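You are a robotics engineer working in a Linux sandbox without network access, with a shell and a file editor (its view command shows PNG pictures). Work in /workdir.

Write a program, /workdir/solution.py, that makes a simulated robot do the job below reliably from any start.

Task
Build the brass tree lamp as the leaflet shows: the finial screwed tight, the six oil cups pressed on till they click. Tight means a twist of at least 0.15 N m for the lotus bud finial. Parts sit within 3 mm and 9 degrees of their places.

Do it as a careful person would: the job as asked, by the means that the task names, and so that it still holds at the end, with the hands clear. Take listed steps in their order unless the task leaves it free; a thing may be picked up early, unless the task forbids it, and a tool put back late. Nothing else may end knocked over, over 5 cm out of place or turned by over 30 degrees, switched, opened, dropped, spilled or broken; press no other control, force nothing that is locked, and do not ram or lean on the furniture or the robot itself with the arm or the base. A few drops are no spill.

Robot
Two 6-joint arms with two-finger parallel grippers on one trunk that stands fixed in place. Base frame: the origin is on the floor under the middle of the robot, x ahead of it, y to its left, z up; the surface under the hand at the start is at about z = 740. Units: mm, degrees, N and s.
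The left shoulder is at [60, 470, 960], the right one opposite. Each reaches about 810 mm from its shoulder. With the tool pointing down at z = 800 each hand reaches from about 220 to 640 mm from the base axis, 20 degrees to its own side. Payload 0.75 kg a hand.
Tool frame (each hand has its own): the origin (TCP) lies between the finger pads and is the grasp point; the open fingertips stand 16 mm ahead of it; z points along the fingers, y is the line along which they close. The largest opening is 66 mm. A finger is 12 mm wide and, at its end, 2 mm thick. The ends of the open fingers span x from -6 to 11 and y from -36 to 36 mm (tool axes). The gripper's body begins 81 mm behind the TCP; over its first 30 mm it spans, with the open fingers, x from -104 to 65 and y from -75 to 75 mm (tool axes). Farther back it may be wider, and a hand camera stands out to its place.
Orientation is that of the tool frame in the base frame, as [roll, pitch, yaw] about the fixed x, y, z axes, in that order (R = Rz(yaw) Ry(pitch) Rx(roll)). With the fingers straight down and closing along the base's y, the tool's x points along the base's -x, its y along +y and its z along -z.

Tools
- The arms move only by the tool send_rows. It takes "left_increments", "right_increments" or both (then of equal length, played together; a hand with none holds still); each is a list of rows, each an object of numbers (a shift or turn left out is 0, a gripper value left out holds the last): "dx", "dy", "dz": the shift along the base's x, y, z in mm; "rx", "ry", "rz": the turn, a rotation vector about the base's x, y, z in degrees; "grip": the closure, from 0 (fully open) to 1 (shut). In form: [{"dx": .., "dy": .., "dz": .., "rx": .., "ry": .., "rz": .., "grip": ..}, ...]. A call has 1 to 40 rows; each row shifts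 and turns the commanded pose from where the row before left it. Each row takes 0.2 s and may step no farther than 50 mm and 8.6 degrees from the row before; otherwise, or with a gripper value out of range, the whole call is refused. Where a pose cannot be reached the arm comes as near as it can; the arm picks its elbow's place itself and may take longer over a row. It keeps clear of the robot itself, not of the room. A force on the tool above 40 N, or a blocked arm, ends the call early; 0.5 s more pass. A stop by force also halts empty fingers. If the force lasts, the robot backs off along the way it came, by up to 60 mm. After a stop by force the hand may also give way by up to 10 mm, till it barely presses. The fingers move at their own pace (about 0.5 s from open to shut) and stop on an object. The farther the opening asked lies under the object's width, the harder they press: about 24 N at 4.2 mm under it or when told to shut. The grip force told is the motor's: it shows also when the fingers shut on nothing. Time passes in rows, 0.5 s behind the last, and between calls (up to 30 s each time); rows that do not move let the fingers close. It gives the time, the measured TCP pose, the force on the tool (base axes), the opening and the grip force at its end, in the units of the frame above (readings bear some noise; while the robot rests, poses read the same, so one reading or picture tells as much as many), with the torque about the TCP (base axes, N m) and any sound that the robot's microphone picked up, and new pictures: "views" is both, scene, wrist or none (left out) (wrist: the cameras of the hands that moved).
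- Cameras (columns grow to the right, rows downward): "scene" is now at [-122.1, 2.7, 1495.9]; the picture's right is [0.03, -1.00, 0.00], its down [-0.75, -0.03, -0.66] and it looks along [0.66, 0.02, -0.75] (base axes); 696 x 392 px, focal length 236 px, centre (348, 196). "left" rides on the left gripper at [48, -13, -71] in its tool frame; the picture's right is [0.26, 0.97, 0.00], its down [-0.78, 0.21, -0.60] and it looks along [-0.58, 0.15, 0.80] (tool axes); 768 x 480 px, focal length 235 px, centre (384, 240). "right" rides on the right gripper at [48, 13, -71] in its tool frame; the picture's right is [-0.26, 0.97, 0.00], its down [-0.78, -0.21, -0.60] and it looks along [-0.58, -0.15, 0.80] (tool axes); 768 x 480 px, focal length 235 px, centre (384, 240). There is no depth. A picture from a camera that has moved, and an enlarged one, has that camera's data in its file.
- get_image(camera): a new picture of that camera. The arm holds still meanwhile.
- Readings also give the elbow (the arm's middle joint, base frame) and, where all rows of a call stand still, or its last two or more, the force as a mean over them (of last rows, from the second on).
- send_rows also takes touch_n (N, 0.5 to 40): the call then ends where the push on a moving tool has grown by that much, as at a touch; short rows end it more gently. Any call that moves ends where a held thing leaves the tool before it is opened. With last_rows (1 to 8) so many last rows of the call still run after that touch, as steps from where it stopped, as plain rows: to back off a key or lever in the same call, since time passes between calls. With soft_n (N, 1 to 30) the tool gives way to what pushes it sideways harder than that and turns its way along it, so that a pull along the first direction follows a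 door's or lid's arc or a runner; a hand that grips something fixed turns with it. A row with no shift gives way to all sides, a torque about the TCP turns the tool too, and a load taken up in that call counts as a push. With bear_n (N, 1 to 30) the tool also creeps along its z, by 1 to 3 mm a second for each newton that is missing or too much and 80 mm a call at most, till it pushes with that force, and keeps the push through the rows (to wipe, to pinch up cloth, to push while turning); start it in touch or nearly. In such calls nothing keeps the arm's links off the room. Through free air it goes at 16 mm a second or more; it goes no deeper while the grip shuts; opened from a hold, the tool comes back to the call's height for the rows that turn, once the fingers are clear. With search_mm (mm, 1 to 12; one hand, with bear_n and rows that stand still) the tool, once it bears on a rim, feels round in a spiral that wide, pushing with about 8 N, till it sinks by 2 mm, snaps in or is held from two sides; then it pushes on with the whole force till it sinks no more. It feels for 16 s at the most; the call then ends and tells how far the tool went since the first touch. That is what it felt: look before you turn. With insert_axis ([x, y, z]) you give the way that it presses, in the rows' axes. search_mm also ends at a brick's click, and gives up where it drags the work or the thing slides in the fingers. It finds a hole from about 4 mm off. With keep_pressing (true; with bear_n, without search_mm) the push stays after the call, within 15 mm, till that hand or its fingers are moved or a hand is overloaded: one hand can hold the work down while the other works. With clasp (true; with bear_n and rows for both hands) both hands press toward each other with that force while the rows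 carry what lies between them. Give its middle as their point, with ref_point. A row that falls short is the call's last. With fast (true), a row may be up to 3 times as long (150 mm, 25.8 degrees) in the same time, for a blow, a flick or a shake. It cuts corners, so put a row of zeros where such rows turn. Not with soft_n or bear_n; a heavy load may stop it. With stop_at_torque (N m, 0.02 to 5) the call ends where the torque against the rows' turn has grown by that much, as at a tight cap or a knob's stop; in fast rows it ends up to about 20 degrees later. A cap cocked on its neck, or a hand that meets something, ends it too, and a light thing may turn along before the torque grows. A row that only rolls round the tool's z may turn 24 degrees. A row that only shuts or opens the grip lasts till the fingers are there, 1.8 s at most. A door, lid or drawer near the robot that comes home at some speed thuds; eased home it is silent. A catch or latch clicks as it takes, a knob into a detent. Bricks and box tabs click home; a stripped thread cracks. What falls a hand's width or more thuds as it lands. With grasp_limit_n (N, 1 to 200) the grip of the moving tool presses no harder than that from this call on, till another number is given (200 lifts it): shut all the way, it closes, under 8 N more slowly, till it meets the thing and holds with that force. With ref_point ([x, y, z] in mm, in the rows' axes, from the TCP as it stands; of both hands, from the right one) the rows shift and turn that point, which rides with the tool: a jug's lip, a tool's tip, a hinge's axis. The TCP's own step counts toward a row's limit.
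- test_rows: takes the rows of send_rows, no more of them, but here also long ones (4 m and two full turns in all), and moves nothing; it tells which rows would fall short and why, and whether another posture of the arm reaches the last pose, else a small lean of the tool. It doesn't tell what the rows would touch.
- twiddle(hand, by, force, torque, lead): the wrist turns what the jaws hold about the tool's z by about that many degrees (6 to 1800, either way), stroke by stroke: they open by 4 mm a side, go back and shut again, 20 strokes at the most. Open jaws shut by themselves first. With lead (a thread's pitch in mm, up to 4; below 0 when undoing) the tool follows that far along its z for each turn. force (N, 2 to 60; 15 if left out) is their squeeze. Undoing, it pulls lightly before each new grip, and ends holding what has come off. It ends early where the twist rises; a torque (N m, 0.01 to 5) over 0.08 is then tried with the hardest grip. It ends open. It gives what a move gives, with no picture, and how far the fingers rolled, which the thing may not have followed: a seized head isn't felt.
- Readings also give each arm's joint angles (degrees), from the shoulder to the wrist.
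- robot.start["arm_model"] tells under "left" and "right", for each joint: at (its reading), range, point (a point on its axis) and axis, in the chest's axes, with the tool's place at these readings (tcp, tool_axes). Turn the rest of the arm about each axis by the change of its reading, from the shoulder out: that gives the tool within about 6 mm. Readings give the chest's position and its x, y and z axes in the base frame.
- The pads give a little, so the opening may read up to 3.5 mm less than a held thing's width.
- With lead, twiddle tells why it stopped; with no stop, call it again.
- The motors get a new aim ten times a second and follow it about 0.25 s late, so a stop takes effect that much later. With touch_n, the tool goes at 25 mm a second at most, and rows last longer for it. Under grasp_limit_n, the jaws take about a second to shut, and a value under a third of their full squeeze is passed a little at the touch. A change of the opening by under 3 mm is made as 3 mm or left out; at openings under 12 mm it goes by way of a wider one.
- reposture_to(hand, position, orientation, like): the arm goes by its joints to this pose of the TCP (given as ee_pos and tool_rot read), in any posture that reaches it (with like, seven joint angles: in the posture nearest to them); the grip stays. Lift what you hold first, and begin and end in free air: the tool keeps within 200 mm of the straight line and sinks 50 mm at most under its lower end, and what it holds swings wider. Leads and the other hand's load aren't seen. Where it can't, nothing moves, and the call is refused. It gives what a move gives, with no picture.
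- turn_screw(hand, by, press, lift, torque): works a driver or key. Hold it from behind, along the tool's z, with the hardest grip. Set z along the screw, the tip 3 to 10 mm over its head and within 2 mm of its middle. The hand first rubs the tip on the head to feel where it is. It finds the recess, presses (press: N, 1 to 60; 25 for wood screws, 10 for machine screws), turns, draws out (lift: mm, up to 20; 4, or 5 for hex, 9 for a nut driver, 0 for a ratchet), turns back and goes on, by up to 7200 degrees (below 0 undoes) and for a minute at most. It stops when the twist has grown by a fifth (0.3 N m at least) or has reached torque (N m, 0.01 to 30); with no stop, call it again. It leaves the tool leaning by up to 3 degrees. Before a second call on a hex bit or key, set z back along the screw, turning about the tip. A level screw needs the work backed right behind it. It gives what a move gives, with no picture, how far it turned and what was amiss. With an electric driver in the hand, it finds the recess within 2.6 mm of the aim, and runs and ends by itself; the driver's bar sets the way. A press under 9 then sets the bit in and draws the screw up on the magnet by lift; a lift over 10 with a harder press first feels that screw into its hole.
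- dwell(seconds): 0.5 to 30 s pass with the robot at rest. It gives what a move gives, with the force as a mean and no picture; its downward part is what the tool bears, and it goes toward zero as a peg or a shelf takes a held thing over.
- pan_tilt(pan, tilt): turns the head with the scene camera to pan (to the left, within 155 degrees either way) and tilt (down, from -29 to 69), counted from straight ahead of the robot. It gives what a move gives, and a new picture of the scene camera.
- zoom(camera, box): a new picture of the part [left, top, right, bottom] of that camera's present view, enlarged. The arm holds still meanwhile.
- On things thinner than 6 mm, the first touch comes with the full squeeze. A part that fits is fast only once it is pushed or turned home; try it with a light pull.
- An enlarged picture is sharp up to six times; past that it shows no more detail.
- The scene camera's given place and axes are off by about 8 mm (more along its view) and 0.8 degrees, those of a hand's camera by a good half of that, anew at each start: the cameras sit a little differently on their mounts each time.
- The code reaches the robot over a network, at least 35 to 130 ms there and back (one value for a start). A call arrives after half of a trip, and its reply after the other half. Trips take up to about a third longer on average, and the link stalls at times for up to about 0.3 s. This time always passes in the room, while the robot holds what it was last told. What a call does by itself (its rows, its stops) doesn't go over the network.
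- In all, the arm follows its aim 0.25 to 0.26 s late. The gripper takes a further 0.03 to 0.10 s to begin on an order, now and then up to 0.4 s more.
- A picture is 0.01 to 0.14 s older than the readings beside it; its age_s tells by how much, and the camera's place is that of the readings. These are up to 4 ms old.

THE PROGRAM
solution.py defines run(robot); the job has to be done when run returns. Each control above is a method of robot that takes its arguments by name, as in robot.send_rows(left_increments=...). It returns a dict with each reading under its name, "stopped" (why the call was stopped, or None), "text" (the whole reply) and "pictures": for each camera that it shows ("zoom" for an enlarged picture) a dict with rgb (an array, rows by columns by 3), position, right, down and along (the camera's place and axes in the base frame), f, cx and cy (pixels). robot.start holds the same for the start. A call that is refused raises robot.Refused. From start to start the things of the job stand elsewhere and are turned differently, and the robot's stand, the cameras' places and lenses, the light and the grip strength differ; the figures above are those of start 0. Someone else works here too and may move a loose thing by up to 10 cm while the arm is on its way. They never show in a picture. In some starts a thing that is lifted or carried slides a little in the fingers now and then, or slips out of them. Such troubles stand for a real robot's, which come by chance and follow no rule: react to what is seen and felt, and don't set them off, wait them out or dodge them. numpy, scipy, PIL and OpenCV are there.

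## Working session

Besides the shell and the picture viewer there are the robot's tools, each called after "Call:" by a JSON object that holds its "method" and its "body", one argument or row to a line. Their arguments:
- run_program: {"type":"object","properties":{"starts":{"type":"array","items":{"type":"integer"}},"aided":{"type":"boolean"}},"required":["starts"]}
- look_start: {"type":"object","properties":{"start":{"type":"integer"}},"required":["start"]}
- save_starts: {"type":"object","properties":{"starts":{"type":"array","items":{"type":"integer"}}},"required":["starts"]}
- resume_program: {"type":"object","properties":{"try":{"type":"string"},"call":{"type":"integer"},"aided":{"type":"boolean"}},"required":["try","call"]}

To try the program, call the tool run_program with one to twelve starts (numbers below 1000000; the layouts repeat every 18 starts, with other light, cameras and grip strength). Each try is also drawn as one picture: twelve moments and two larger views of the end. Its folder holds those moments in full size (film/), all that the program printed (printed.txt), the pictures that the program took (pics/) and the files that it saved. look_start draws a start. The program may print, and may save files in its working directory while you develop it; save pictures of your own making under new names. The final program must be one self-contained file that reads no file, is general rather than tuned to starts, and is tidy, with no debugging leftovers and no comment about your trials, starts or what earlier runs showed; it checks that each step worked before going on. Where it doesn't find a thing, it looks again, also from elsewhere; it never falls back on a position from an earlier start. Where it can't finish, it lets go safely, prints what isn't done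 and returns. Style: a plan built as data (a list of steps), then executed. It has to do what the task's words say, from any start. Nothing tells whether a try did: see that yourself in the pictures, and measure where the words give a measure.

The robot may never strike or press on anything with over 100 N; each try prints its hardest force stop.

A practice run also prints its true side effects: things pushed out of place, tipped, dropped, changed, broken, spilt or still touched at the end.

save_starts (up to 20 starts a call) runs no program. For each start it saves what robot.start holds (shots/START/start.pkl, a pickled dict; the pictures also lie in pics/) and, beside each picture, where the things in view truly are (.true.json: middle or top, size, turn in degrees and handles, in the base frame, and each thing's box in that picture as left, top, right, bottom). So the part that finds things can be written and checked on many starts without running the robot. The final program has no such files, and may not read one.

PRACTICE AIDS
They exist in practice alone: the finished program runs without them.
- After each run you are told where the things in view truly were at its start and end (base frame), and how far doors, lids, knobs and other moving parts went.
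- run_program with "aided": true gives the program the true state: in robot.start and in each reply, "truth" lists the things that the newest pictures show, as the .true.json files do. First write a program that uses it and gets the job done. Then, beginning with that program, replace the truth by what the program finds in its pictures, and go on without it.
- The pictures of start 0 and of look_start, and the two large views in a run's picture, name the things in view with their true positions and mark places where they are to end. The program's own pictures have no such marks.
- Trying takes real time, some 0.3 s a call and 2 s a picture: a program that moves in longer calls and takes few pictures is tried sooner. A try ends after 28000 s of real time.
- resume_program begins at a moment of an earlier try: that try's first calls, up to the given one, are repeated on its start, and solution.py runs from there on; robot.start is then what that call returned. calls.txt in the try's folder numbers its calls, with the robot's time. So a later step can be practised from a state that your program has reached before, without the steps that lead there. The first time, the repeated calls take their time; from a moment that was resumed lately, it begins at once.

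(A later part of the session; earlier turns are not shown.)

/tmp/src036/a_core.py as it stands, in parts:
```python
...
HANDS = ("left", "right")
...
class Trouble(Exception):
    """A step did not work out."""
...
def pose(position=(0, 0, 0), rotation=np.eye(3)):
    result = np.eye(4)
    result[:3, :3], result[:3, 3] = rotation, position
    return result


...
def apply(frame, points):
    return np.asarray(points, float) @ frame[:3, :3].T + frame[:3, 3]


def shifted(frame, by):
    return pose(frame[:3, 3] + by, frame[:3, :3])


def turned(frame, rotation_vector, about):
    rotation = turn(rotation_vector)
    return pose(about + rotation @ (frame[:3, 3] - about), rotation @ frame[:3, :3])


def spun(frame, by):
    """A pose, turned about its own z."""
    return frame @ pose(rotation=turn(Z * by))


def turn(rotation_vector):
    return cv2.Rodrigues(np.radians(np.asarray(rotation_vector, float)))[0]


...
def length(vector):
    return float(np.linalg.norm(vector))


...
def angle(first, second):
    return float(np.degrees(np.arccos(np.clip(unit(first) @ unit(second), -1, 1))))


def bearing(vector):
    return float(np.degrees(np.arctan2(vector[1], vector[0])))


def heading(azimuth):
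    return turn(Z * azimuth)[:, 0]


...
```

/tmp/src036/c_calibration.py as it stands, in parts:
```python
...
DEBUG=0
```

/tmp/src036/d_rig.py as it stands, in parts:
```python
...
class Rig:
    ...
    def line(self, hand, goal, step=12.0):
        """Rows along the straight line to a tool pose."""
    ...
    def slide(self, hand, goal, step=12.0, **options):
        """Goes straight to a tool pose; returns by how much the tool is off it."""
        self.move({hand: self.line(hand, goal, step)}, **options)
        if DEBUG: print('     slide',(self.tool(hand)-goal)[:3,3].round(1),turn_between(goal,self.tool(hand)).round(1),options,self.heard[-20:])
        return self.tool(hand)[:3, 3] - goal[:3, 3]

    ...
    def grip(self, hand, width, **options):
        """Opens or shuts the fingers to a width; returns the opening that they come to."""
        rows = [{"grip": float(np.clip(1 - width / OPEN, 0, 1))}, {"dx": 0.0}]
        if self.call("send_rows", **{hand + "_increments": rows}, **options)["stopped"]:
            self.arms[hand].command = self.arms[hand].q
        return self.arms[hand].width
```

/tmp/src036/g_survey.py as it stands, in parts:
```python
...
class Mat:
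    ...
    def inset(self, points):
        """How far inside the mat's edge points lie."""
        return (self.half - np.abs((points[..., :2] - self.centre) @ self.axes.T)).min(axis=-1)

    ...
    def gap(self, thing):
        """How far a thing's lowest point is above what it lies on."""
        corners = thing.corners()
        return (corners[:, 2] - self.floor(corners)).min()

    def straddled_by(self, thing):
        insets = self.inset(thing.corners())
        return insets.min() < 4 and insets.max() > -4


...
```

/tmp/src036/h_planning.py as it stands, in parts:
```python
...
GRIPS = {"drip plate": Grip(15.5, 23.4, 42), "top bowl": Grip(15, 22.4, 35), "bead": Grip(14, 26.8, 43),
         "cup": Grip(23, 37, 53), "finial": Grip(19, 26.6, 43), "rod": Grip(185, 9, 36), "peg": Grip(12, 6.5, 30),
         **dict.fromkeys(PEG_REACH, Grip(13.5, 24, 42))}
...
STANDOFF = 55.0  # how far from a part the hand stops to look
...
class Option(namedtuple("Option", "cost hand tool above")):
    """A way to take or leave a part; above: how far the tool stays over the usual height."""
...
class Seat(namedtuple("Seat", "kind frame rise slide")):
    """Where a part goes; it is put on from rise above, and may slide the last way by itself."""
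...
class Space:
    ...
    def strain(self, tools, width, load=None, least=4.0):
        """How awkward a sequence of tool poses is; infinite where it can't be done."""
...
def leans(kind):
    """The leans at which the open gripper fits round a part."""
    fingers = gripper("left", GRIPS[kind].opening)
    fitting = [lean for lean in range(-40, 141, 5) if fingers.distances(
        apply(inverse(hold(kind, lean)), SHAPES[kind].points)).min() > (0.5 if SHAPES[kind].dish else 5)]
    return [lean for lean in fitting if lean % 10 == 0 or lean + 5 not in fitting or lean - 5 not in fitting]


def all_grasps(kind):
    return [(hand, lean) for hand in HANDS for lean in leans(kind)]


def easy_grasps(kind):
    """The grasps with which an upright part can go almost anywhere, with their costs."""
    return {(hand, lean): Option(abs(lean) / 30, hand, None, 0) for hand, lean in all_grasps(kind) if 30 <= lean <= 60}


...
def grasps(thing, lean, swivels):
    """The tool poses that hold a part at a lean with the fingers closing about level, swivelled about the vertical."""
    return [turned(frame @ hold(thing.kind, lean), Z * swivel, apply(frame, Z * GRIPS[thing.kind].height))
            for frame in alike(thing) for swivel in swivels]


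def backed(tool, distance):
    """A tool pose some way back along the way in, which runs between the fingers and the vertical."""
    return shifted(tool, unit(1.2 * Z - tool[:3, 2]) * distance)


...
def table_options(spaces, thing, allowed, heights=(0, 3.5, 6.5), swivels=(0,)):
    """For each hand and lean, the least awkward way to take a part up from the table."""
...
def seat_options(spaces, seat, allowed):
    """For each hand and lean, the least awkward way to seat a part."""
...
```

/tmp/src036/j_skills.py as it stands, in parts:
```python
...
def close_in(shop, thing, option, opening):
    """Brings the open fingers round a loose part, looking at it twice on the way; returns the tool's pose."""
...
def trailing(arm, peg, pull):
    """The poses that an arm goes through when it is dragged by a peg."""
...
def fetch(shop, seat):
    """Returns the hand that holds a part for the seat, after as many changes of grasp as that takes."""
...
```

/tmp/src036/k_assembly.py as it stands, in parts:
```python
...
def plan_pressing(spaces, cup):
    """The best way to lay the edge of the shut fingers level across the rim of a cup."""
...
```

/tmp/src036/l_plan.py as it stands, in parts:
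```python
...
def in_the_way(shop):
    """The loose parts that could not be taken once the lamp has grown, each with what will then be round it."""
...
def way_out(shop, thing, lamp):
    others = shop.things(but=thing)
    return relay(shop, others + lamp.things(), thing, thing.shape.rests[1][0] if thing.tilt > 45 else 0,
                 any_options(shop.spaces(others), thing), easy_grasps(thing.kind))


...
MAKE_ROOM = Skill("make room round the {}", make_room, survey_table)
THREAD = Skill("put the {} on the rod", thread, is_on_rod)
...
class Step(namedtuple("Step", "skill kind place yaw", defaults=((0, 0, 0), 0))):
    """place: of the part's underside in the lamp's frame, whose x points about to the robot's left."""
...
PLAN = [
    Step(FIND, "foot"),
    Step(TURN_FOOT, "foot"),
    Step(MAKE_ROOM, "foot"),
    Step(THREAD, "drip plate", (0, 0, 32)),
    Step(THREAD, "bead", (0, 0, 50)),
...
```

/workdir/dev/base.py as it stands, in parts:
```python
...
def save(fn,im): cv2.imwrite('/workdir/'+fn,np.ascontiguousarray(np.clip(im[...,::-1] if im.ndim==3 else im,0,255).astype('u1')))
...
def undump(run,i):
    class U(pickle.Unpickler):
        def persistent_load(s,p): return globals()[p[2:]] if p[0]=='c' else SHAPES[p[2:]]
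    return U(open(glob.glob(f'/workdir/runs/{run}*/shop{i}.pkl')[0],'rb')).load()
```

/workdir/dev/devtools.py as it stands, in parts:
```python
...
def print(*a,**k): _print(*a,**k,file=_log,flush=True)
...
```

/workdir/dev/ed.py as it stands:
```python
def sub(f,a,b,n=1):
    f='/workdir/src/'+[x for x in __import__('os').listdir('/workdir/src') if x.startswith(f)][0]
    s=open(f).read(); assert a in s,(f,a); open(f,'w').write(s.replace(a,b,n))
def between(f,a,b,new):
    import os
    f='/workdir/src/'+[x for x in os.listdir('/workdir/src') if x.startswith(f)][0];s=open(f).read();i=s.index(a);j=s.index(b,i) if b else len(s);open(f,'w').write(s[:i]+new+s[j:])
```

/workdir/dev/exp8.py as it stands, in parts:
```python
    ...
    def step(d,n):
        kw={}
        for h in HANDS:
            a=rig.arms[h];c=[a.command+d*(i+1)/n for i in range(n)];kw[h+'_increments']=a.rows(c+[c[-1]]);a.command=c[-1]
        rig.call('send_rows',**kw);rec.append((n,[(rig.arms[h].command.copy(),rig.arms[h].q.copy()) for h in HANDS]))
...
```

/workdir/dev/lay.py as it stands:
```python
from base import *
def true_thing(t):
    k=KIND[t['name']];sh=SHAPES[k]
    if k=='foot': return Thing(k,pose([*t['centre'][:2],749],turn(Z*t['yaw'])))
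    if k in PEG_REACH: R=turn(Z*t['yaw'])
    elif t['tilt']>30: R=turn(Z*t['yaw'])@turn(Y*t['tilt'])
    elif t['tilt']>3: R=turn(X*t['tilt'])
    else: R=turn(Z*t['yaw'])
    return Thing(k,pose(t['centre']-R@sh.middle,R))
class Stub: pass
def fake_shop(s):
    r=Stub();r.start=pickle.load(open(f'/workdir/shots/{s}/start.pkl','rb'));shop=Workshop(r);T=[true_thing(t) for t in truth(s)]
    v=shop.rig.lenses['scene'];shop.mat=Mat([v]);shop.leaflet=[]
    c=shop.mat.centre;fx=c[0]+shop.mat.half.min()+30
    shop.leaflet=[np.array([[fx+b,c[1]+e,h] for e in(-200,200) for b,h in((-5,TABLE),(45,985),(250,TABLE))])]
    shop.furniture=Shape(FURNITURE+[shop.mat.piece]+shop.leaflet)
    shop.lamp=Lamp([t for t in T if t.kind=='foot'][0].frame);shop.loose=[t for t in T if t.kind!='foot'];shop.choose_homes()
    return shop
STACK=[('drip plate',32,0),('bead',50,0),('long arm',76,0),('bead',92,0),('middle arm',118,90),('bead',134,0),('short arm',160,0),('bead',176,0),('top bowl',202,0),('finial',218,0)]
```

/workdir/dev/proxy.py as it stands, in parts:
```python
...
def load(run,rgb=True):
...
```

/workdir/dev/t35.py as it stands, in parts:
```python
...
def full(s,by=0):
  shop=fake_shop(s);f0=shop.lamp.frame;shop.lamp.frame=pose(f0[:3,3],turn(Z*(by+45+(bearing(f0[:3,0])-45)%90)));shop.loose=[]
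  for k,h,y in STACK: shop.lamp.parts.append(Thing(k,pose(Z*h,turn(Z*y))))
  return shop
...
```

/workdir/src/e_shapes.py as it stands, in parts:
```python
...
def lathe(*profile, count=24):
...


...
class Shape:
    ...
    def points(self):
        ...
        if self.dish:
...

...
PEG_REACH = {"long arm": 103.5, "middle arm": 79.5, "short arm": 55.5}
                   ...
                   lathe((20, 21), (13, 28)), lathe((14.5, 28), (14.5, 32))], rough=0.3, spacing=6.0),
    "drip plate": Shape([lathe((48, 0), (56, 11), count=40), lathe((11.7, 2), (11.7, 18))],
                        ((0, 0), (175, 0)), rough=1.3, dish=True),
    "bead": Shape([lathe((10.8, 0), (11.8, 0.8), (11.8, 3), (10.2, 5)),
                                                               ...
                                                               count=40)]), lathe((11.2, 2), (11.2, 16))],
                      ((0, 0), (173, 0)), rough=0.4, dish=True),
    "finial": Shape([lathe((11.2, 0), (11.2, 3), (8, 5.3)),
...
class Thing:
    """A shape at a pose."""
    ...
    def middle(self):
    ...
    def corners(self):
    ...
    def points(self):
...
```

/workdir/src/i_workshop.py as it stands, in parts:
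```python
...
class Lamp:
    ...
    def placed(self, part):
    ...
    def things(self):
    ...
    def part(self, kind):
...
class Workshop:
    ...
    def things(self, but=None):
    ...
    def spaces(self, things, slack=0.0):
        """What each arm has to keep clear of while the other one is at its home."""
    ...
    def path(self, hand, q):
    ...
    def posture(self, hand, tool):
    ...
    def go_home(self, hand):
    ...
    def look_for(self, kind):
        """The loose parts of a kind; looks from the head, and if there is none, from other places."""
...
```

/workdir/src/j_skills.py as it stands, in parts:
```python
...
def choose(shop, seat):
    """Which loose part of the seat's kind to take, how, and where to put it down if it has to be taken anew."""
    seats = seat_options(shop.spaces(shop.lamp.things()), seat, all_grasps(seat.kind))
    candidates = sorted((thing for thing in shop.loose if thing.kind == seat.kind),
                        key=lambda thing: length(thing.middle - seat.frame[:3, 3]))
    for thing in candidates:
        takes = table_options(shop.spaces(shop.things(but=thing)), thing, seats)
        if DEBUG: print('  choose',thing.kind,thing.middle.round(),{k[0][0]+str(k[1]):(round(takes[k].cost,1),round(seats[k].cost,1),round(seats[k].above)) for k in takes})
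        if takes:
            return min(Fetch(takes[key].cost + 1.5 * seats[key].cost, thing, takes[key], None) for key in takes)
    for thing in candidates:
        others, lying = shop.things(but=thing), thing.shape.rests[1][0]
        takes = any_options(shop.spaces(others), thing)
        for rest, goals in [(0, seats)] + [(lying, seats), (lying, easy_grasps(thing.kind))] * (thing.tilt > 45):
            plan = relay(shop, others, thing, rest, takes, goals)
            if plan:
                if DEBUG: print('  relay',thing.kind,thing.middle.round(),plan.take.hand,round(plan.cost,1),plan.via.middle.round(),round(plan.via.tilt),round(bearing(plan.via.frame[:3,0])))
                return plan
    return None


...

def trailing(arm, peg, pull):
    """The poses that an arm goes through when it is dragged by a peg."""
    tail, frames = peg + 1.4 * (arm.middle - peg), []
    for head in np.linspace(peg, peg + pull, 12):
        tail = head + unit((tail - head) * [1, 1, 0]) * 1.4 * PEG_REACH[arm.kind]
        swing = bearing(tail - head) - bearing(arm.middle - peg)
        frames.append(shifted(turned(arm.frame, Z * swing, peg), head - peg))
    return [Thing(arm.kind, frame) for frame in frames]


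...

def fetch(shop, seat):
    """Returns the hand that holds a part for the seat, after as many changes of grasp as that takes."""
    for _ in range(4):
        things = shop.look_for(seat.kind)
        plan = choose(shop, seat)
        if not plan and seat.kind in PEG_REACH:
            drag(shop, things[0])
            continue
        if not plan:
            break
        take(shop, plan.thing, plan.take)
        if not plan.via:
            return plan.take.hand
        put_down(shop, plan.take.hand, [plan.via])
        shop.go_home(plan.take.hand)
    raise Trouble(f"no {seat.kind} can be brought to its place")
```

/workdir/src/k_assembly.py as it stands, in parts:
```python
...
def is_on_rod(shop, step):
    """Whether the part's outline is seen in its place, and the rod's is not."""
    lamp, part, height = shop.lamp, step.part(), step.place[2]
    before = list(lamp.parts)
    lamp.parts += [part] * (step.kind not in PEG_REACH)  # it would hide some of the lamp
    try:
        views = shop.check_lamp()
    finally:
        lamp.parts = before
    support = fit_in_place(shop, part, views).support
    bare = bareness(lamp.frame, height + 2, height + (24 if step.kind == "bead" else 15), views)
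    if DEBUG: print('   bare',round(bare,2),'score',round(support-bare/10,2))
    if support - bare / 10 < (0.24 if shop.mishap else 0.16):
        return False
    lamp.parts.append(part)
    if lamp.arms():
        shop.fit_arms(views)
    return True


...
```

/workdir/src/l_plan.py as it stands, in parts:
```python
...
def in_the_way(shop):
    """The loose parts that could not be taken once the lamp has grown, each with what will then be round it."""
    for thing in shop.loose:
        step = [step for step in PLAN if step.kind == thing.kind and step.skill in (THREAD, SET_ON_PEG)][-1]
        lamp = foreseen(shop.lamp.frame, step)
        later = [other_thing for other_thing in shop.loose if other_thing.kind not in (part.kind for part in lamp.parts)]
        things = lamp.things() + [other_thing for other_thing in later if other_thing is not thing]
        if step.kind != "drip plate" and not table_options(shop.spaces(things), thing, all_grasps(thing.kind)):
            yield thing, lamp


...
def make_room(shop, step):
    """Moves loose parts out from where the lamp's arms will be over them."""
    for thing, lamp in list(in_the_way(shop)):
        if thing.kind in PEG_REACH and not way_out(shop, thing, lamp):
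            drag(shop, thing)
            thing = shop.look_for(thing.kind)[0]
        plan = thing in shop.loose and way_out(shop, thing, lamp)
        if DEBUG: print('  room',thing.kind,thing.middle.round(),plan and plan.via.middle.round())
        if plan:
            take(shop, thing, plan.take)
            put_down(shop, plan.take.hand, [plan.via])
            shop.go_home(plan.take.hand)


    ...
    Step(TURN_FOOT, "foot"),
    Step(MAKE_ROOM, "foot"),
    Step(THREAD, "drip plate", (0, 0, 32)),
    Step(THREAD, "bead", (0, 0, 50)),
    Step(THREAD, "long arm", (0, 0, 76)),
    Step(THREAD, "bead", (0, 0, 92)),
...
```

```bash
cd /workdir && grep -h "^   bare" runs/036*/log.txt | awk '$4>0 && $4<0.42{print $4}' | sort -n | tr '\n' ' '; cat > dev/t59.py <<'E'
from base import *
shop=undump('036_start28',11);t=[t for t in shop.loose if t.kind=='top bowl'][0]
print(t.middle,t.tilt,t.frame[:3,2],shop.mat.inset(t.middle),shop.mat.straddled_by(t),[p.round() for p in shop.leaflet])
print([(x.kind,x.middle.round()) for x in shop.loose if length(x.middle-t.middle)<150], leans('top bowl'))
sp=shop.spaces(shop.things(but=t))['right']
for lean in leans('top bowl'):
    r=[]
    for tool in grasps(t,lean,(0,)):
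        q=sp.chain.posture(tool,0)
        if q is not None: r.append((round(sp.gap(q,35),1),round(bearing(tool[:3,2])),sp.strain([backed(tool,f) for f in (0,18,55)],35,least=4)))
    print(lean,sorted(r)[::-1][:4])
seat=Seat('top bowl',shop.lamp.frame@PLAN[11].part().frame,28,0)
print({k:round(v.cost,1) for k,v in seat_options(shop.spaces(shop.lamp.things()),seat,all_grasps('top bowl')).items()})
E
cd dev; python3 t59.py | sed 's/np.float64//g; s/  */ /g'; cat ../src/g_survey.py | sed -n 1,100p
```

```text
0.1 0.1 0.11 0.11 0.11 0.11 0.38 0.39 0.4 0.4 [ 643.34 -408.46 756.58] 174.87333530265326 [ 0.07 0.05 -1. ] 14.538196999687955 True [array([[ 684., -247., 740.],
 [ 734., -247., 985.],
 [ 939., -247., 740.],
 [ 715., 205., 740.],
 [ 765., 205., 985.],
 [ 970., 205., 740.]])]
[('top bowl', array([ 643., -408., 757.]))] [-35, -30, -20, -10, 0, 10, 20, 30, 35]
-35 []
-30 []
-20 []
-10 []
0 []
10 []
20 []
30 []
35 []
{('left', -35): (4.0), ('left', 35): (3.3), ('right', -35): (3.5), ('right', -30): (3.8), ('right', -20): (3.8), ('right', 20): (3.0), ('right', 30): (3.3), ('right', 35): (3.2)}


# ---------------------------------------------------------------- finding the parts on the table

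SURVEY_STEP, SURVEY_HEIGHT, UNSEEN = 2.0, 758.0, -0.15


class Mat:
    def __init__(self, scene_views):
        box = mat_box(top_view(scene_views, table_points(2.0, MAT), 8))
        corners = TABLE_AREA[0] + 2.0 * cv2.boxPoints(box)[:, ::-1].astype(float)
        self.centre, sides = corners.mean(axis=0), corners[[1, 3]] - corners[0]
        self.axes, self.half = unit(sides), np.linalg.norm(sides, axis=1) / 2 + 3
        outline = self.centre + (self.half * [[1, 1], [1, -1], [-1, -1], [-1, 1]]) @ self.axes
        self.piece = np.array([[x, y, z] for x, y in outline for z in (TABLE - 50, MAT)])

    def inset(self, points):
        """How far inside the mat's edge points lie."""
        return (self.half - np.abs((points[..., :2] - self.centre) @ self.axes.T)).min(axis=-1)

    def floor(self, points):
        return np.where(self.inset(points) > 0, MAT, TABLE)

    def lay(self, shape, spot, axes):
        """The pose of a shape that lies with its middle over a spot."""
        lowest = ((shape.corners - shape.middle) @ axes[2]).min()
        return pose(np.array([*spot[:2], self.floor(np.asarray(spot)) - lowest]) - axes @ shape.middle, axes)

    def gap(self, thing):
        """How far a thing's lowest point is above what it lies on."""
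        corners = thing.corners()
        return (corners[:, 2] - self.floor(corners)).min()

    def straddled_by(self, thing):
        insets = self.inset(thing.corners())
        return insets.min() < 4 and insets.max() > -4


def find_leaflet(scene_views, mat):
    """A wedge round the leaflet, which stands behind the mat and leans away from the robot."""
    points = table_points(2.0, TABLE)
    colours = top_view(scene_views, points, 8)
    red, blue = tints(colours)
    white = (np.abs(red) < 0.14) & (blue > -0.3) & (colours[..., 1] > 0.9 * np.median(colours[mat.inset(points) > 0, 1]))
    white &= (points[..., 0] > mat.centre[0]) & (mat.inset(points) < 0) & (np.abs(points[..., 1] - mat.centre[1]) < 330)
    white = cv2.morphologyEx(np.uint8(white), cv2.MORPH_OPEN, np.ones((4, 4)))
    columns = np.flatnonzero(white.sum(axis=0) > 8)
    if len(columns) < 40:
        return []
    x, y, _ = points[white.argmax(axis=0)[columns], columns].T
    slope = np.median((x[30:] - x[:-30]) / (y[30:] - y[:-30]))
    front = np.median(x - slope * y)
    ends = y[np.abs(x - slope * y - front) < 6][[0, -1]] + [-15, 15]
    return [np.array([[front + slope * end + back, end, height]
                      for end in ends for back, height in ((-5, TABLE), (45, 985), (250, TABLE))])]


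def ways_to_lie(kind):
    """For each way that a part can lie, the axes at each yaw that looks different."""
    for pitch, roll in SHAPES[kind].rests:
        if kind in PEG_REACH:
            yaws = np.arange(0, 180, 400 / SHAPES[kind].radius)
        elif 0 < pitch < 170:
            yaws = np.arange(0, 180 if kind == "bead" else 360, 24)
        else:
            yaws = np.arange(0, 72, 12) if kind == "top bowl" else [0]
        yield [turn(Z * yaw) @ turn(Y * pitch) @ turn(X * roll) for yaw in yaws]


def flattened(things, view, origin):
    """The outlines of things as cells (column, row) of a top view."""
    return [((view.hit(pixels, SURVEY_HEIGHT)[:, :2] - origin) / SURVEY_STEP + 0.5)[:, ::-1]
            for thing in things for _, pixels in hulls(thing, view) if view.rays(pixels)[:, 2].max() < -0.1]


def shadow(things, view, margin):
    """The cells of a top view that things cover."""
    cells = np.zeros(((TABLE_AREA[1] - TABLE_AREA[0]) / SURVEY_STEP).astype(int), np.uint8)
    return grown(fill(cells, flattened(things, view, TABLE_AREA[0])), margin)


def brass_from_above(spotters, ignored):
    """A top view from 1 for brass to -1 for none, and about 0 where there is no telling."""
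    colours = top_view(spotters, table_points(SURVEY_STEP, SURVEY_HEIGHT), 3 * SURVEY_STEP)
    brass = cv2.morphologyEx(brassiness(colours), cv2.MORPH_CLOSE, np.ones((3, 3)))
    unseen = (colours.sum(axis=-1) == 0) | shadow(spotters[0].robot + list(ignored), spotters[0], 1)
    return np.where(unseen, UNSEEN, 2 * brass - 1).astype(np.float32)


def best_match(thing, view, evidence, origin):
    """Slides a thing over a top view: its best score, and where its middle is then."""
    flats = flattened([thing], view, origin)
    low, high = np.floor(np.concatenate(flats).min(axis=0)), np.ceil(np.concatenate(flats).max(axis=0))
    stamp = fill(np.zeros((high - low + 1)[::-1].astype(int), np.uint8), [flat - low for flat in flats])
    if np.any(np.array(stamp.shape) > evidence.shape):
        return -np.inf, thing.middle
    _, score, _, cell = cv2.minMaxLoc(cv2.matchTemplate(evidence, stamp.astype(np.float32), cv2.TM_CCORR))
    return score, thing.middle + [*((cell - low)[::-1] * SURVEY_STEP), 0]
```

```bash
cd /workdir && grep -h "  stock" runs/036_start28/log.txt | sed 's/np.float64//g; s/  */ /g; s/array//g' ; sed -n 100,170p src/g_survey.py; python3 - <<'E'
import json
for s in range(18):
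    T={}
    for c in ['scene','left','right']:
        for t in json.load(open(f'/workdir/shots/{s}/pics/000_{c}.true.json'))['things']: T[t['name']+str(t['centre'])]=t
    print(s,[(t['name'].split()[-2][:3],t['tilt']) for t in T.values() if t['tilt']>2 and ('bowl' in t['name'] or 'plate' in t['name'] or 'arm' in t['name'])],sorted(t['tilt'] for t in T.values() if 'cup' in t['name']),sorted(t['tilt'] for t in T.values() if 'bead' in t['name']),[t['tilt'] for t in T.values() if 'finial' in t['name']])
E
```

```text
 stock Counter() [('drip plate', ([ 591., -208., 758.]), 0), ('top bowl', ([ 643., -408., 757.]), 175), ('cup', ([ 482., -400., 764.]), 2), ('long arm', ([364., 379., 757.]), 4), ('middle arm', ([527., 166., 762.]), 0), ('short arm', ([561., 237., 762.]), 0), ('cup', ([ 348., -384., 766.]), 5), ('cup', ([ 407., -397., 762.]), 0), ('cup', ([ 472., -166., 763.]), 0), ('cup', ([ 438., -233., 763.]), 0), ('cup', ([ 367., -309., 762.]), 0), ('finial', ([ 473., -448., 753.]), 90), ('bead', ([636., 281., 762.]), 0), ('bead', ([564., 288., 762.]), 0), ('bead', ([512., 353., 762.]), 1), ('bead', ([371., 83., 762.]), 0)]

def rest_fit(thing, views, others, mat):
    """Fits a part that lies on the table, where at the mat's edge it may lean; returns it with its merit."""
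    on_edge = mat.straddled_by(thing)
    tilt = 15 if on_edge else 4 if thing.tilt > 20 else 0.3
    fit = Fit([(thing, doubt([5, 5, 6 if on_edge else 1.2], [tilt, tilt, 20]))], views, others,
              (8, 6, 4, 3, 2, 1.2) if on_edge else (6, 4, 2, 1.2))
    seen, brass, beside = sum((brass_areas(fit.thing, views[index], sights)
                               for (_, index), sights in fit.sights.items()), np.zeros(3))
    fit.merit = fit.support ** 0.5 * max(2.5 * brass - 1.5 * seen - beside, 0)
    if abs(mat.gap(fit.thing)) > (6 if on_edge else 4):
        fit.merit *= 0.6
    if (fit.thing.tilt > 35) != (thing.kind == "finial"):
        fit.merit *= 0.92 if fit.thing.tilt < 150 else 0.8
    return fit


def sharpest(views, point, count):
    """The views that show a place on the table best."""
    clear = [view for view in views if view.depth(point) > 25 and view.inside(view.project(point), 10)
             and angle(view.eye - point, Z) < 70 and not view.hides(point)]
    return sorted(clear, key=lambda view: length(point - view.eye) / view.focal)[:count]


def identify(spot, view, evidence, origin, views, others, kinds, mat):
    """The fit of the kind of part, and way to lie, that explains a patch of brass best."""
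    guesses = []
    for kind in kinds:
        shape = SHAPES[kind]
        for turns in ways_to_lie(kind):
            matches = sorted(((*best_match(Thing(kind, mat.lay(shape, spot, axes)), view, evidence, origin), axes)
                              for axes in turns), key=lambda match: -match[0])
            guesses += [(score, Thing(kind, mat.lay(shape, middle, axes))) for score, middle, axes in matches[:2]]
    least = max(0.6 * max(score for score, _ in guesses), 40)
    fits = [rest_fit(thing, views, others, mat) for score, thing in guesses if score > least]
    if DEBUG>1: print('   ',[(f.thing.kind,round(f.thing.tilt),round(f.support,2),round(f.merit)) for f in sorted(fits,key=lambda f:-f.merit)[:5]])
    return max(fits, key=lambda fit: fit.merit, default=None)


def survey(spotters, helpers, known, wanted, mat, blind=()):
    """Finds wanted parts (a Counter of kinds) as brass that the known things don't explain.

    The spotters are pictures from one place; the helpers, from other places, serve to tell parts apart."""
    view, evidence = spotters[0], brass_from_above(spotters, blind)
    found, tried, known = [], np.zeros(evidence.shape, bool), list(known)
    while kinds := list(wanted - Counter(thing.kind for thing in found)):
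        evidence[shadow(known, view, 1)] = UNSEEN
        solid = cv2.morphologyEx(np.uint8((evidence > 0) & ~tried), cv2.MORPH_OPEN, np.ones((3, 3)))
        count, labels, stats, centres = cv2.connectedComponentsWithStats(solid)
        if count < 2 or stats[1:, cv2.CC_STAT_AREA].max() < 60:
            break
        label = 1 + stats[1:, cv2.CC_STAT_AREA].argmax()
        left, top, wide, high, _ = stats[label]
        row, column = max(top - 70, 0), max(left - 70, 0)
        window = np.s_[row:top + high + 70, column:left + wide + 70]
        spot = np.append(TABLE_AREA[0] + centres[label, ::-1] * SURVEY_STEP, SURVEY_HEIGHT)
        views = sorted(spotters, key=lambda view: np.abs(view.project(spot) / view.size - 0.5).max())[:1]
        fit = identify(spot, view, np.where(grown(labels[window] == label, 3), evidence[window],
                                            np.minimum(evidence[window], 0.4)),
                       TABLE_AREA[0] + np.array([row, column]) * SURVEY_STEP,
                       views + sharpest(helpers, spot, 3), known, kinds, mat)
        if DEBUG: print(stats[label,4],fit and (fit.thing.kind,fit.thing.middle.round(),round(fit.thing.tilt),round(fit.support,2),fit.sought))
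        if fit and fit.support > 0.3 and fit.merit > 0 and shadow([fit.thing], view, 1)[labels == label].sum() > 30:
            found.append(fit.thing)
            known += [fit.thing] + [Thing("rod", fit.thing.frame, ROD)] * (fit.thing.kind == "foot")
        else:
            tried |= labels == label
    return found
0 [] [0, 0, 0, 0, 0] [0, 0, 0, 0] [90]
1 [] [0, 0, 0, 0, 0] [0, 0, 0, 0] [90]
2 [('top', 14)] [0, 0, 0, 0, 68] [0, 0, 0, 0] [90]
3 [] [0, 0, 0, 0, 0] [0, 0, 0, 90] [90]
4 [('top', 13)] [0, 0, 0, 0, 68] [0, 0, 0, 0] [90]
5 [] [0, 0, 0, 0, 68] [0, 0, 0, 0] [90]
6 [('top', 13)] [0, 0, 0, 0, 0] [0, 0, 0, 0] [90]
7 [('cro', 5)] [0, 0, 0, 0, 0] [0, 0, 0, 0] [90]
8 [('top', 17)] [0, 0, 0, 0, 68] [0, 0, 0, 0] [90]
9 [('cro', 27), ('top', 19)] [0, 0, 0, 0, 0] [0, 0, 0, 0] [120]
10 [('cro', 4)] [0, 0, 0, 0, 0] [0, 0, 0, 0] [90]
11 [('top', 21)] [0, 0, 0, 0, 0] [0, 0, 0, 0] [90]
12 [] [0, 0, 0, 0, 68] [0, 0, 0, 0] [90]
13 [] [0, 0, 0, 0, 0] [0, 0, 0, 0] [90]
14 [] [0, 0, 0, 0, 0] [0, 0, 0, 0] [90]
15 [] [0, 0, 0, 0, 0] [0, 0, 0, 0] [90]
16 [('top', 20)] [0, 0, 0, 0, 0] [0, 0, 0, 0] [90]
17 [] [0, 0, 0, 0, 0] [0, 0, 0, 0] [90]
```

```bash
cd /workdir && python3 - <<'E'
import glob,re,numpy as np
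for f in sorted(glob.glob('runs/03[456]*/log.txt')):
    for l in open(f):
        m=re.match(r'\s+find (.*?) (0\.\d+) \[.*?\] \[(.*)\]',l)
        if m:
            v=np.array(m[3].split(),float)
            if np.linalg.norm(v[:3])>2.8 or np.abs(v[3:]).max()>2.8: print(f[5:16],m[1],m[2],v)
E
grep -h "gripped" runs/036*/log.txt | awk '{print int($2)}' | sort -n | uniq -c | tr '\n' ';'; for s in 23 26 27 29; do grep -B6 "is not where it was$" runs/036_start$s/log.txt | grep "closely\|^Trouble" | cut -c1-200; done
```

```text
036_start20 drip plate 0.7 [ 0.  -0.3 -1.   3.3  0.6 -0. ]
036_start20 bead 0.72 [ 2.5  1.8 -0.   0.  -0.4  0. ]
036_start20 cup 0.74 [ 0.3  1.4 -2.5  0.7 -0.1  0. ]
036_start23 drip plate 0.65 [-0.3  0.1 -2.  -0.1 -3.4 -0. ]
036_start25 finial 0.71 [ 0.8  0.1 -1.8 -0.5  3.4 -0. ]
036_start25 cup 0.8 [ 0.   2.3 -2.1  0.3 -0.1  0. ]
036_start25 cup 0.81 [ 0.6  2.8 -1.2 -0.4  0.1 -0. ]
036_start26 cup 0.76 [ 0.3  2.3 -2.8  0.4 -0.   0. ]
036_start28 drip plate 0.71 [ 0.6 -1.  -1.2 -3.  -1.  -0. ]
036_start29 drip plate 0.7 [-0.2  2.8 -1.5 -2.6 -0.7  0. ]
036_start29 bead 0.63 [ 0.9  0.1  0.4 -1.5  2.9 -0. ]
036_start34 cup 0.74 [ 0.4  1.3 -2.6  0.9 -0.2  0. ]
      4 21;      6 22;     40 23;     15 24;     16 25;     12 26;      1 33;     16 35;     28 36;     24 37;   closely middle arm ['left', 'right'] [525.4 214.2 761.1] [0. 0. 0.] 0.1 0.0 [295.] 0
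Trouble (put the middle arm on the rod at (0, 0, 118)): the middle arm is not where it was
    look_closely(shop, thing)
  File "solution.py", line 1753, in look_closely
   closely long arm ['left', 'right', 'scene'] [334.4  34.5 761.4] [-0.9 -1.6 -0.5] 5.2 0.01 [353.] 0
Trouble (put the long arm on the rod at (0, 0, 76)): the long arm is not where it was
    look_closely(shop, thing)
  File "solution.py", line 1753, in look_closely
   closely bead ['left', 'right', 'scene'] [589.8 211.1 761.8] [0. 0. 0.] 0.0 0.0 [259.] 0
Trouble (put the bead on the rod at (0, 0, 176)): the bead is not where it was
    look_closely(shop, thing)
  File "solution.py", line 1753, in look_closely
   closely short arm ['left', 'right'] [513.  285.2 761.7] [0. 0. 0.] 0.1 0.0 [293.] 0
Trouble (put the short arm on the rod at (0, 0, 160)): the short arm is not where it was
    look_closely(shop, thing)
  File "solution.py", line 1753, in look_closely
```

```bash
cd /workdir && cat > dev/t60.py <<'E'
from base import *
shop=undump('036_start23',16);step=PLAN[16]
print(shop.lamp.frame[:3,3],bearing(shop.lamp.frame[:3,0]),[(t.kind,t.middle.round(),round(t.tilt)) for t in shop.loose])
for i in range(14,26,2):
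    peg=shop.lamp.placed(shop.lamp.peg(PLAN[i].place));seat=Seat('cup',peg.frame,9,0)
    print(PLAN[i].place,peg.middle.round(),{k[0][0]+str(k[1]):round(v.cost,1) for k,v in seat_options(shop.spaces(shop.lamp.things()),seat,all_grasps('cup')).items()},plan_pressing(shop.spaces(shop.lamp.things()),Thing('cup',peg.frame)).cost)
shop=undump('036_start35',9);t=[t for t in shop.loose if t.kind=='short arm'][0]
print(t.middle,bearing(t.frame[:3,0]),shop.lamp.frame[:3,3])
shop=undump('036_start35',2);t=[t for t in shop.loose if t.kind=='short arm'][0]
print(t.middle,bearing(t.frame[:3,0]),shop.lamp.frame[:3,3],[(t.kind,t.middle.round(),round(t.tilt)) for t in shop.loose],[p.round() for p in shop.leaflet])
E
cd dev; python3 t60.py | sed 's/np.float64//g; s/  */ /g; s/array//g'; cd ..; ./tr 036_start35 2 3 170 | grep -v "^rod"
```

```text
[529.16 10.35 748.85] 26.448520987273834 [('cup', ([ 473., -403., 754.]), 0), ('cup', ([ 468., -264., 763.]), 0), ('cup', ([ 393., -188., 763.]), 0), ('cup', ([389., -17., 762.]), 0), ('cup', ([ 417., -393., 755.]), 70)]
(0, -79.5, 134) [562. -62. 887.] {'r-40': (2.5), 'r-30': (2.8), 'r-20': (3.7), 'r30': (2.2), 'r40': (2.2), 'r50': (2.2), 'r60': (2.2), 'r70': (2.3), 'r80': (2.3), 'r90': (2.3), 'r100': (2.5), 'r110': (2.7)} inf
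(55.5, 0, 176) [579. 34. 929.] {} 2.769336129304518
(-55.5, 0, 176) [479. -14. 929.] {'l-40': (2.9), 'l-30': (5.9), 'l30': (6.6), 'l40': (2.7), 'l50': (1.9), 'l60': (1.7), 'l70': (1.9), 'l80': (2.2), 'l90': (1.9), 'l100': (3.0), 'l110': (3.0), 'r-40': (1.9), 'r-30': (2.1), 'r-20': (2.2), 'r20': (1.1), 'r30': (0.9), 'r40': (1.1), 'r50': (1.1), 'r60': (1.4), 'r70': (1.7), 'r80': (1.8), 'r90': (1.8), 'r100': (2.0), 'r110': (2.2), 'r120': (2.4), 'r130': (5.9)} 1.8371912634461478
(0, 79.5, 134) [497. 83. 887.] {'l-40': (1.2), 'l-30': (1.3), 'l-20': (1.4), 'l-10': (1.6), 'l10': (1.1), 'l20': (0.8), 'l30': (0.9), 'l40': (1.0), 'l50': (1.2), 'l60': (1.2), 'l70': (1.3), 'l80': (1.3), 'l90': (1.4), 'l100': (1.4), 'l110': (1.5), 'l120': (1.7), 'r60': (1.8), 'r70': (1.5), 'r80': (1.4), 'r90': (1.7), 'r100': (2.8)} 1.2909448756025999
(103.5, 0, 92) [621. 58. 845.] {'l-40': (3.0), 'l50': (1.6), 'l60': (1.3), 'l70': (1.3), 'l80': (1.5), 'l90': (2.0)} 1.4534743667642664
(-103.5, 0, 92) [437. -38. 845.] {'l-40': (1.3), 'l-30': (1.5), 'l-20': (1.8), 'l20': (1.2), 'l30': (1.0), 'l40': (1.0), 'l50': (1.2), 'l60': (1.3), 'l70': (1.3), 'l80': (1.4), 'l90': (1.5), 'l100': (1.8), 'r-40': (1.1), 'r-30': (1.2), 'r-20': (1.3), 'r-10': (1.5), 'r0': (2.4), 'r10': (1.1), 'r20': (0.8), 'r30': (0.9), 'r40': (1.1), 'r50': (1.2), 'r60': (1.3), 'r70': (1.3), 'r80': (1.4), 'r90': (1.4), 'r100': (1.5), 'r110': (1.7)} 1.3398886441013453
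[600.14 -81.6 761.56] 82.29203480219114 [536.82 -39.22 751.39]
[644.55 -51.99 761.61] 89.88341592398098 [536.22 -38.71 750.02] [('drip plate', ([ 589., -238., 758.]), 0), ('top bowl', ([ 587., -402., 756.]), 3), ('long arm', ([457., 82., 761.]), 2), ('middle arm', ([530., 159., 762.]), 0), ('cup', ([ 462., -451., 753.]), 0), ('cup', ([ 460., -387., 763.]), 0), ('cup', ([ 439., -149., 762.]), 0), ('cup', ([ 369., -241., 762.]), 0), ('cup', ([425., -7., 763.]), 0), ('cup', ([ 379., -114., 763.]), 0), ('finial', ([ 423., -308., 762.]), 91), ('bead', ([579., 285., 762.]), 0), ('bead', ([404., 342., 763.]), 6), ('bead', ([468., 215., 762.]), 0), ('bead', ([350., 375., 753.]), 0), ('short arm', ([645., -52., 762.]), 2)] [([[ 744., -265., 740.],
 [ 794., -265., 985.],
 [ 999., -265., 740.],
 [ 684., 185., 740.],
 [ 734., 185., 985.],
 [ 939., 185., 740.]])]
STEP 2 make room round the foot at (0, 0, 0) call 46 cpu 32
 drag right [-51.96 -30. 0. ]
 slide [ 2.1 0.1 -0.1] [ 0.4 -0.3 -0.2] {'rest': 2} 
 closely short arm ['left', 'right', 'scene'] [647.4 -49.8 760.8] [ 2.8 2.2 -0.8] 1.4 0.65 [490.] 2807
 slide [-1.4 1.2 -0.8] [ 0.2 -0.1 0.4] {'rest': 2} 
 closely short arm ['left', 'right', 'scene'] [646.4 -50.1 761.1] [-1. -0.3 0.3] 1.9 0.74 [420.] 2786
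 slide [ 0.2 -0. 0.3] [-0. -0.1 -0. ] {'rest': 2} 
 slide [-0.1 0.2 -0.8] [ 0. -0.2 0. ] {'rest': 2} 
 slide [1.6 1.1 0. ] [ 0.1 -0.1 -0.3] {'touching': True} 
 slide [0.4 1.5 0.1] [ 0.2 -0.2 0.1] {} 
2618 ('short arm', ([248., -42., 753.]), 0, (0.09), ([172.]))
888 ('short arm', ([ 245., -241., 753.]), 0, (0.08), ([175.]))
509 ('short arm', ([600., -82., 762.]), 0, (0.58), ([136.]))
 room short arm [600. -82. 762.] None
```

```bash
cd /workdir && python3 - <<'E'
import sys; sys.path.insert(0,'dev')
from ed import *
between('j','def trailing(arm, peg, pull):','def fetch(shop, seat):','''def pulled(frame, peg, pull, swing, share=1.0):
    """A pose, moved along with an arm whose peg is pulled some way and swung about the vertical."""
    return shifted(turned(frame, Z * swing * share, peg), pull * share)


def plan_dragging(shop, arm):
    """A grasp of one of an arm's pegs, and a pull after which its hub can be taken."""
    others, pulls = shop.things(but=arm), []
    spaces, taken = shop.spaces(others), KDTree(np.concatenate([thing.points() for thing in others])[:, :2])
    for side, azimuth, far, swing in product((1, -1), range(0, 360, 15), (60, 90, 120, 160), (0, 30, -30, 60, -60)):
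        move = (apply(arm.frame, [side * PEG_REACH[arm.kind], 0, 16]), far * heading(azimuth), swing)
        way = [Thing(arm.kind, pulled(arm.frame, *move, share)) for share in np.linspace(0.15, 1, 8)]
        room = [taken.query(thing.corners()[::4, :2])[0].min() for thing in way]
        if min(room) > 10 and shop.mat.inset(way[-1].middle) > 25:
            pulls.append((30 / min(room) + 90 / room[-1] + far / 100 + abs(swing) / 60, len(pulls), move, way[-1]))
    for _, _, move, end in sorted(pulls)[:250]:
        if len(table_options(spaces, end, easy_grasps(arm.kind), [0])) > 2:
            for hand, lean in product(HANDS, (35, 50, 20)):
                for tool in grasps(Thing("peg", pose(move[0])), lean, [0]):
                    tools = [pulled(tool, *move, share) for share in np.linspace(0, 1, 5)]
                    way = [backed(tool, STANDOFF), *tools, backed(tools[-1], STANDOFF)]
                    if spaces[hand].strain(way, GRIPS["peg"].opening, least=6) < 8:
                        return Option(0, hand, tool, 0), move
    raise Trouble(f"no hand can get at the {arm.kind}")


def drag(shop, arm):
    """Pulls an arm whose hub no hand can get at to a better place by one of its pegs."""
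    rig, (option, move) = shop.rig, plan_dragging(shop, arm)
    if DEBUG: print('  drag',option.hand,move)
    end = pulled(close_in(shop, arm, option, GRIPS["peg"].opening), *move)
    rig.grip(option.hand, 0)
    rig.slide(option.hand, shifted(end, Z), 6.0, touching=True)
    rig.grip(option.hand, GRIPS["peg"].opening)
    rig.slide(option.hand, backed(end, STANDOFF))
    shop.go_home(option.hand)


''')
sub('l','''        if thing.kind in PEG_REACH and not way_out(shop, thing, lamp):
            drag(shop, thing)
            thing = shop.look_for(thing.kind)[0]
        plan = thing in shop.loose and way_out(shop, thing, lamp)
''','''        plan = thing in shop.loose and way_out(shop, thing, lamp)
        for _ in range(3):
            if plan is None and thing.kind in PEG_REACH:
                drag(shop, thing)
                thing = shop.look_for(thing.kind)[0]
                plan = way_out(shop, thing, lamp)
''')
sub('j','''    for thing in candidates:
        others, lying''','''    for thing in candidates if seats else ():
        others, lying''')
sub('k','(0.24 if shop.mishap else 0.16)','0.24')
sub('e','''lathe((11.7, 2), (11.7, 18))],
                        ((0, 0), (175, 0)), rough=1.3, dish=True),''','''lathe((11.7, 2), (11.7, 18))], rough=1.3, dish=True),''')
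sub('e','''                      ((0, 0), (173, 0)), rough=0.4, dish=True),''','''                      rough=0.4, dish=True),''')
E
cat > dev/t61.py <<'E'
from lay import *
for s in sys.argv[1:]:
  shop=undump(s,2) if '_' in s else fake_shop(int(s))
  if '_' not in s: f0=shop.lamp.frame;shop.lamp.frame=spun(pose(f0[:3,3],turn(Z*90)),-22)
  for thing,lamp in list(in_the_way(shop)):
    t0=time.time();print(thing.kind,way_out(shop,thing,lamp))
    o,move=plan_dragging(shop,thing);print(o.hand,angle(-o.tool[:3,2],Z),bearing(o.tool[:3,2]),move,time.time()-t0)
    thing.frame=pulled(thing.frame,*move);print(thing.middle,bearing(thing.frame[:3,0]),[t.kind for t,_ in in_the_way(shop)],way_out(shop,thing,lamp))
E
cd dev; export OMP_NUM_THREADS=1; python3 t61.py 036_start35 17 | cut -c1-200
```

```text
short arm NoneTraceback (most recent call last):
  File "/workdir/dev/t61.py", line 7, in <module>
    o,move=plan_dragging(shop,thing);print(o.hand,angle(-o.tool[:3,2],Z),bearing(o.tool[:3,2]),move,time.time()-t0)
           ~~~~~~~~~~~~~^^^^^^^^^^^^
  File "/workdir/src/j_skills.py", line 205, in plan_dragging
    raise Trouble(f"no hand can get at the {arm.kind}")
base.Trouble: no hand can get at the short arm
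```

```bash
cd /workdir && cat > dev/t62.py <<'E'
from lay import *
shop=undump('036_start35',2);arm=[t for t in shop.loose if t.kind=='short arm'][0]
others=shop.things(but=arm);spaces=shop.spaces(others);taken=KDTree(np.concatenate([thing.points() for thing in others])[:, :2])
im=np.full((700,900,3),255,'u1');px=lambda p:(int(450-p[1]*1),int(850-p[0]*1))
for t in shop.things():
    for p in t.points(): cv2.circle(im,px(p),1,(160,120,0),-1)
cv2.polylines(im,[np.array([px(p) for p in shop.mat.piece[::2]])],True,(0,160,0));cv2.polylines(im,[np.array([px(p) for p in shop.leaflet[0][[0,3,4,1]]])],True,(0,0,0))
for side in(1,-1):
    peg=apply(arm.frame,[side*55.5,0,16]);print(peg,{k:round(v.cost,1) for k,v in table_options(spaces,Thing('peg',pose(peg)),list(product(HANDS,(-30,0,20,35,50))),[0]).items()})
n=0
for x in range(520,700,20):
  for y in range(-260,200,20):
    best=0
    for yaw in(0,30,60,90,120,150):
      e=Thing(arm.kind,pose([x,y,749],turn(Z*yaw)))
      if taken.query(e.corners()[:,:2])[0].min()>10:
        k=len(table_options(spaces,e,easy_grasps(arm.kind),[0]))
        if k: cv2.line(im,px(e.middle-8*heading(yaw)),px(e.middle+8*heading(yaw)),(255,0,0) if k>2 else (0,0,255),1)
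save('m.png',im)
E
cd dev; export OMP_NUM_THREADS=1; time python3 t62.py | sed 's/np.float64//g'
```

```text
[644.67   3.35 767.11] {}
[ 644.44 -107.58  763.1 ] {('right', 35): (1.3), ('right', 50): (1.6)}
real	0m1.957s
user	0m1.902s
sys	0m0.056s
```

View /workdir/m.png

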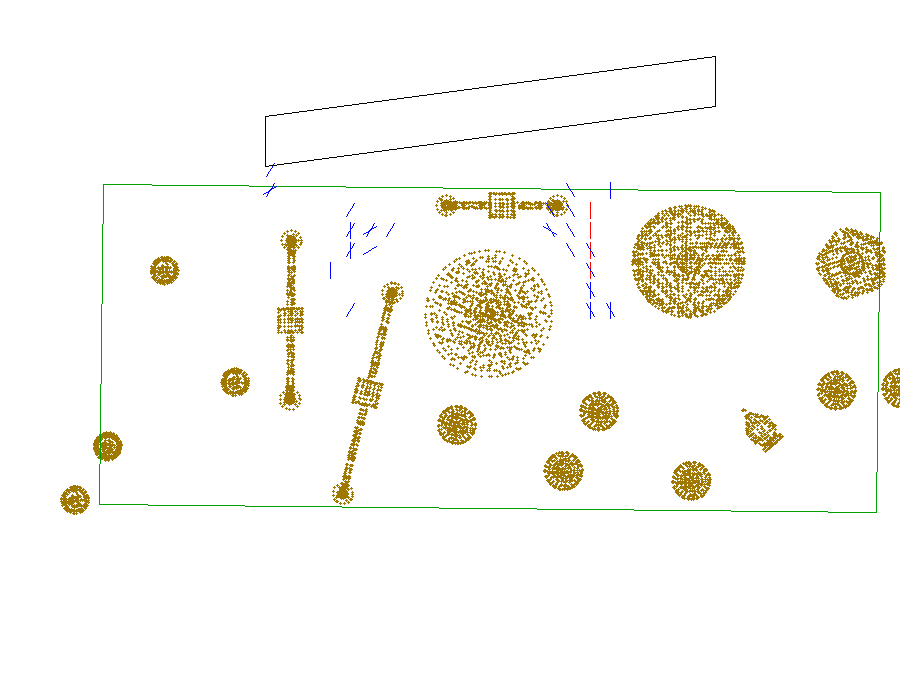

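```bash
cd /workdir && python3 - <<'E'
import sys; sys.path.insert(0,'dev')
from ed import *
sub('l','''    Step(MAKE_ROOM, "foot"),
    Step(THREAD, "drip plate", (0, 0, 32)),
''','''    Step(THREAD, "drip plate", (0, 0, 32)),
    Step(MAKE_ROOM, "foot"),
''')
sub('l','''        if step.kind != "drip plate" and not table_options''','''        if not table_options''')
E
sed -i "s/  for thing,lamp in list(in_the_way(shop)):/  shop.loose=[t for t in shop.loose if t.kind!='drip plate'];shop.lamp.parts.append(PLAN[2].part())\n&/" dev/t61.py; cd dev; export OMP_NUM_THREADS=1; python3 t61.py 036_start35 17 | sed 's/np.float64//g; s/  */ /g; s/array//g' | cut -c1-200
```

```text
short arm None
right 34.999999999999986 29.999999999999996 (([ 644.44, -107.58, 763.1 ]), ([-45. , -77.94, 0. ]), -30) 1.2539291381835938
[ 627.33 -137.43 761.61] 59.88341592398099 [] Fetch(cost=(7.783484398206339), thing=<base.Thing object at 0x7f5c4bbc4fb0>, take=Option(cost=(2.2385557049099183), hand='right', tool=([[ -0.37, -0.87, 0
 [ -0.64, 0.5 , 0.58, -139.6 ],
 [ -0.67, 0. , -0.74, 769.81],
 [ 0. , 0. , 0. , 1. ]]), above=0), via=<base.Thing object at 0x7f5c4bc3b7d0>)
short arm None
right 34.999999999999986 29.999999999999996 (([642.06, -99.47, 764.5 ]), ([-45. , -77.94, 0. ]), -30) 1.483609676361084
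[ 626.47 -130.34 761. ] -122.0 [] Fetch(cost=(7.969019783878238), thing=<base.Thing object at 0x7f5c4bbf5370>, take=Option(cost=(2.4240910905817428), hand='right', tool=([[ -0.41, -0.85, 0.34, 625.31]
 [ -0.65, 0.53, 0.55, -132.21],
 [ -0.64, 0. , -0.77, 769.29],
 [ 0. , 0. , 0. , 1. ]]), above=0), via=<base.Thing object at 0x7f5c4bc136b0>)
```

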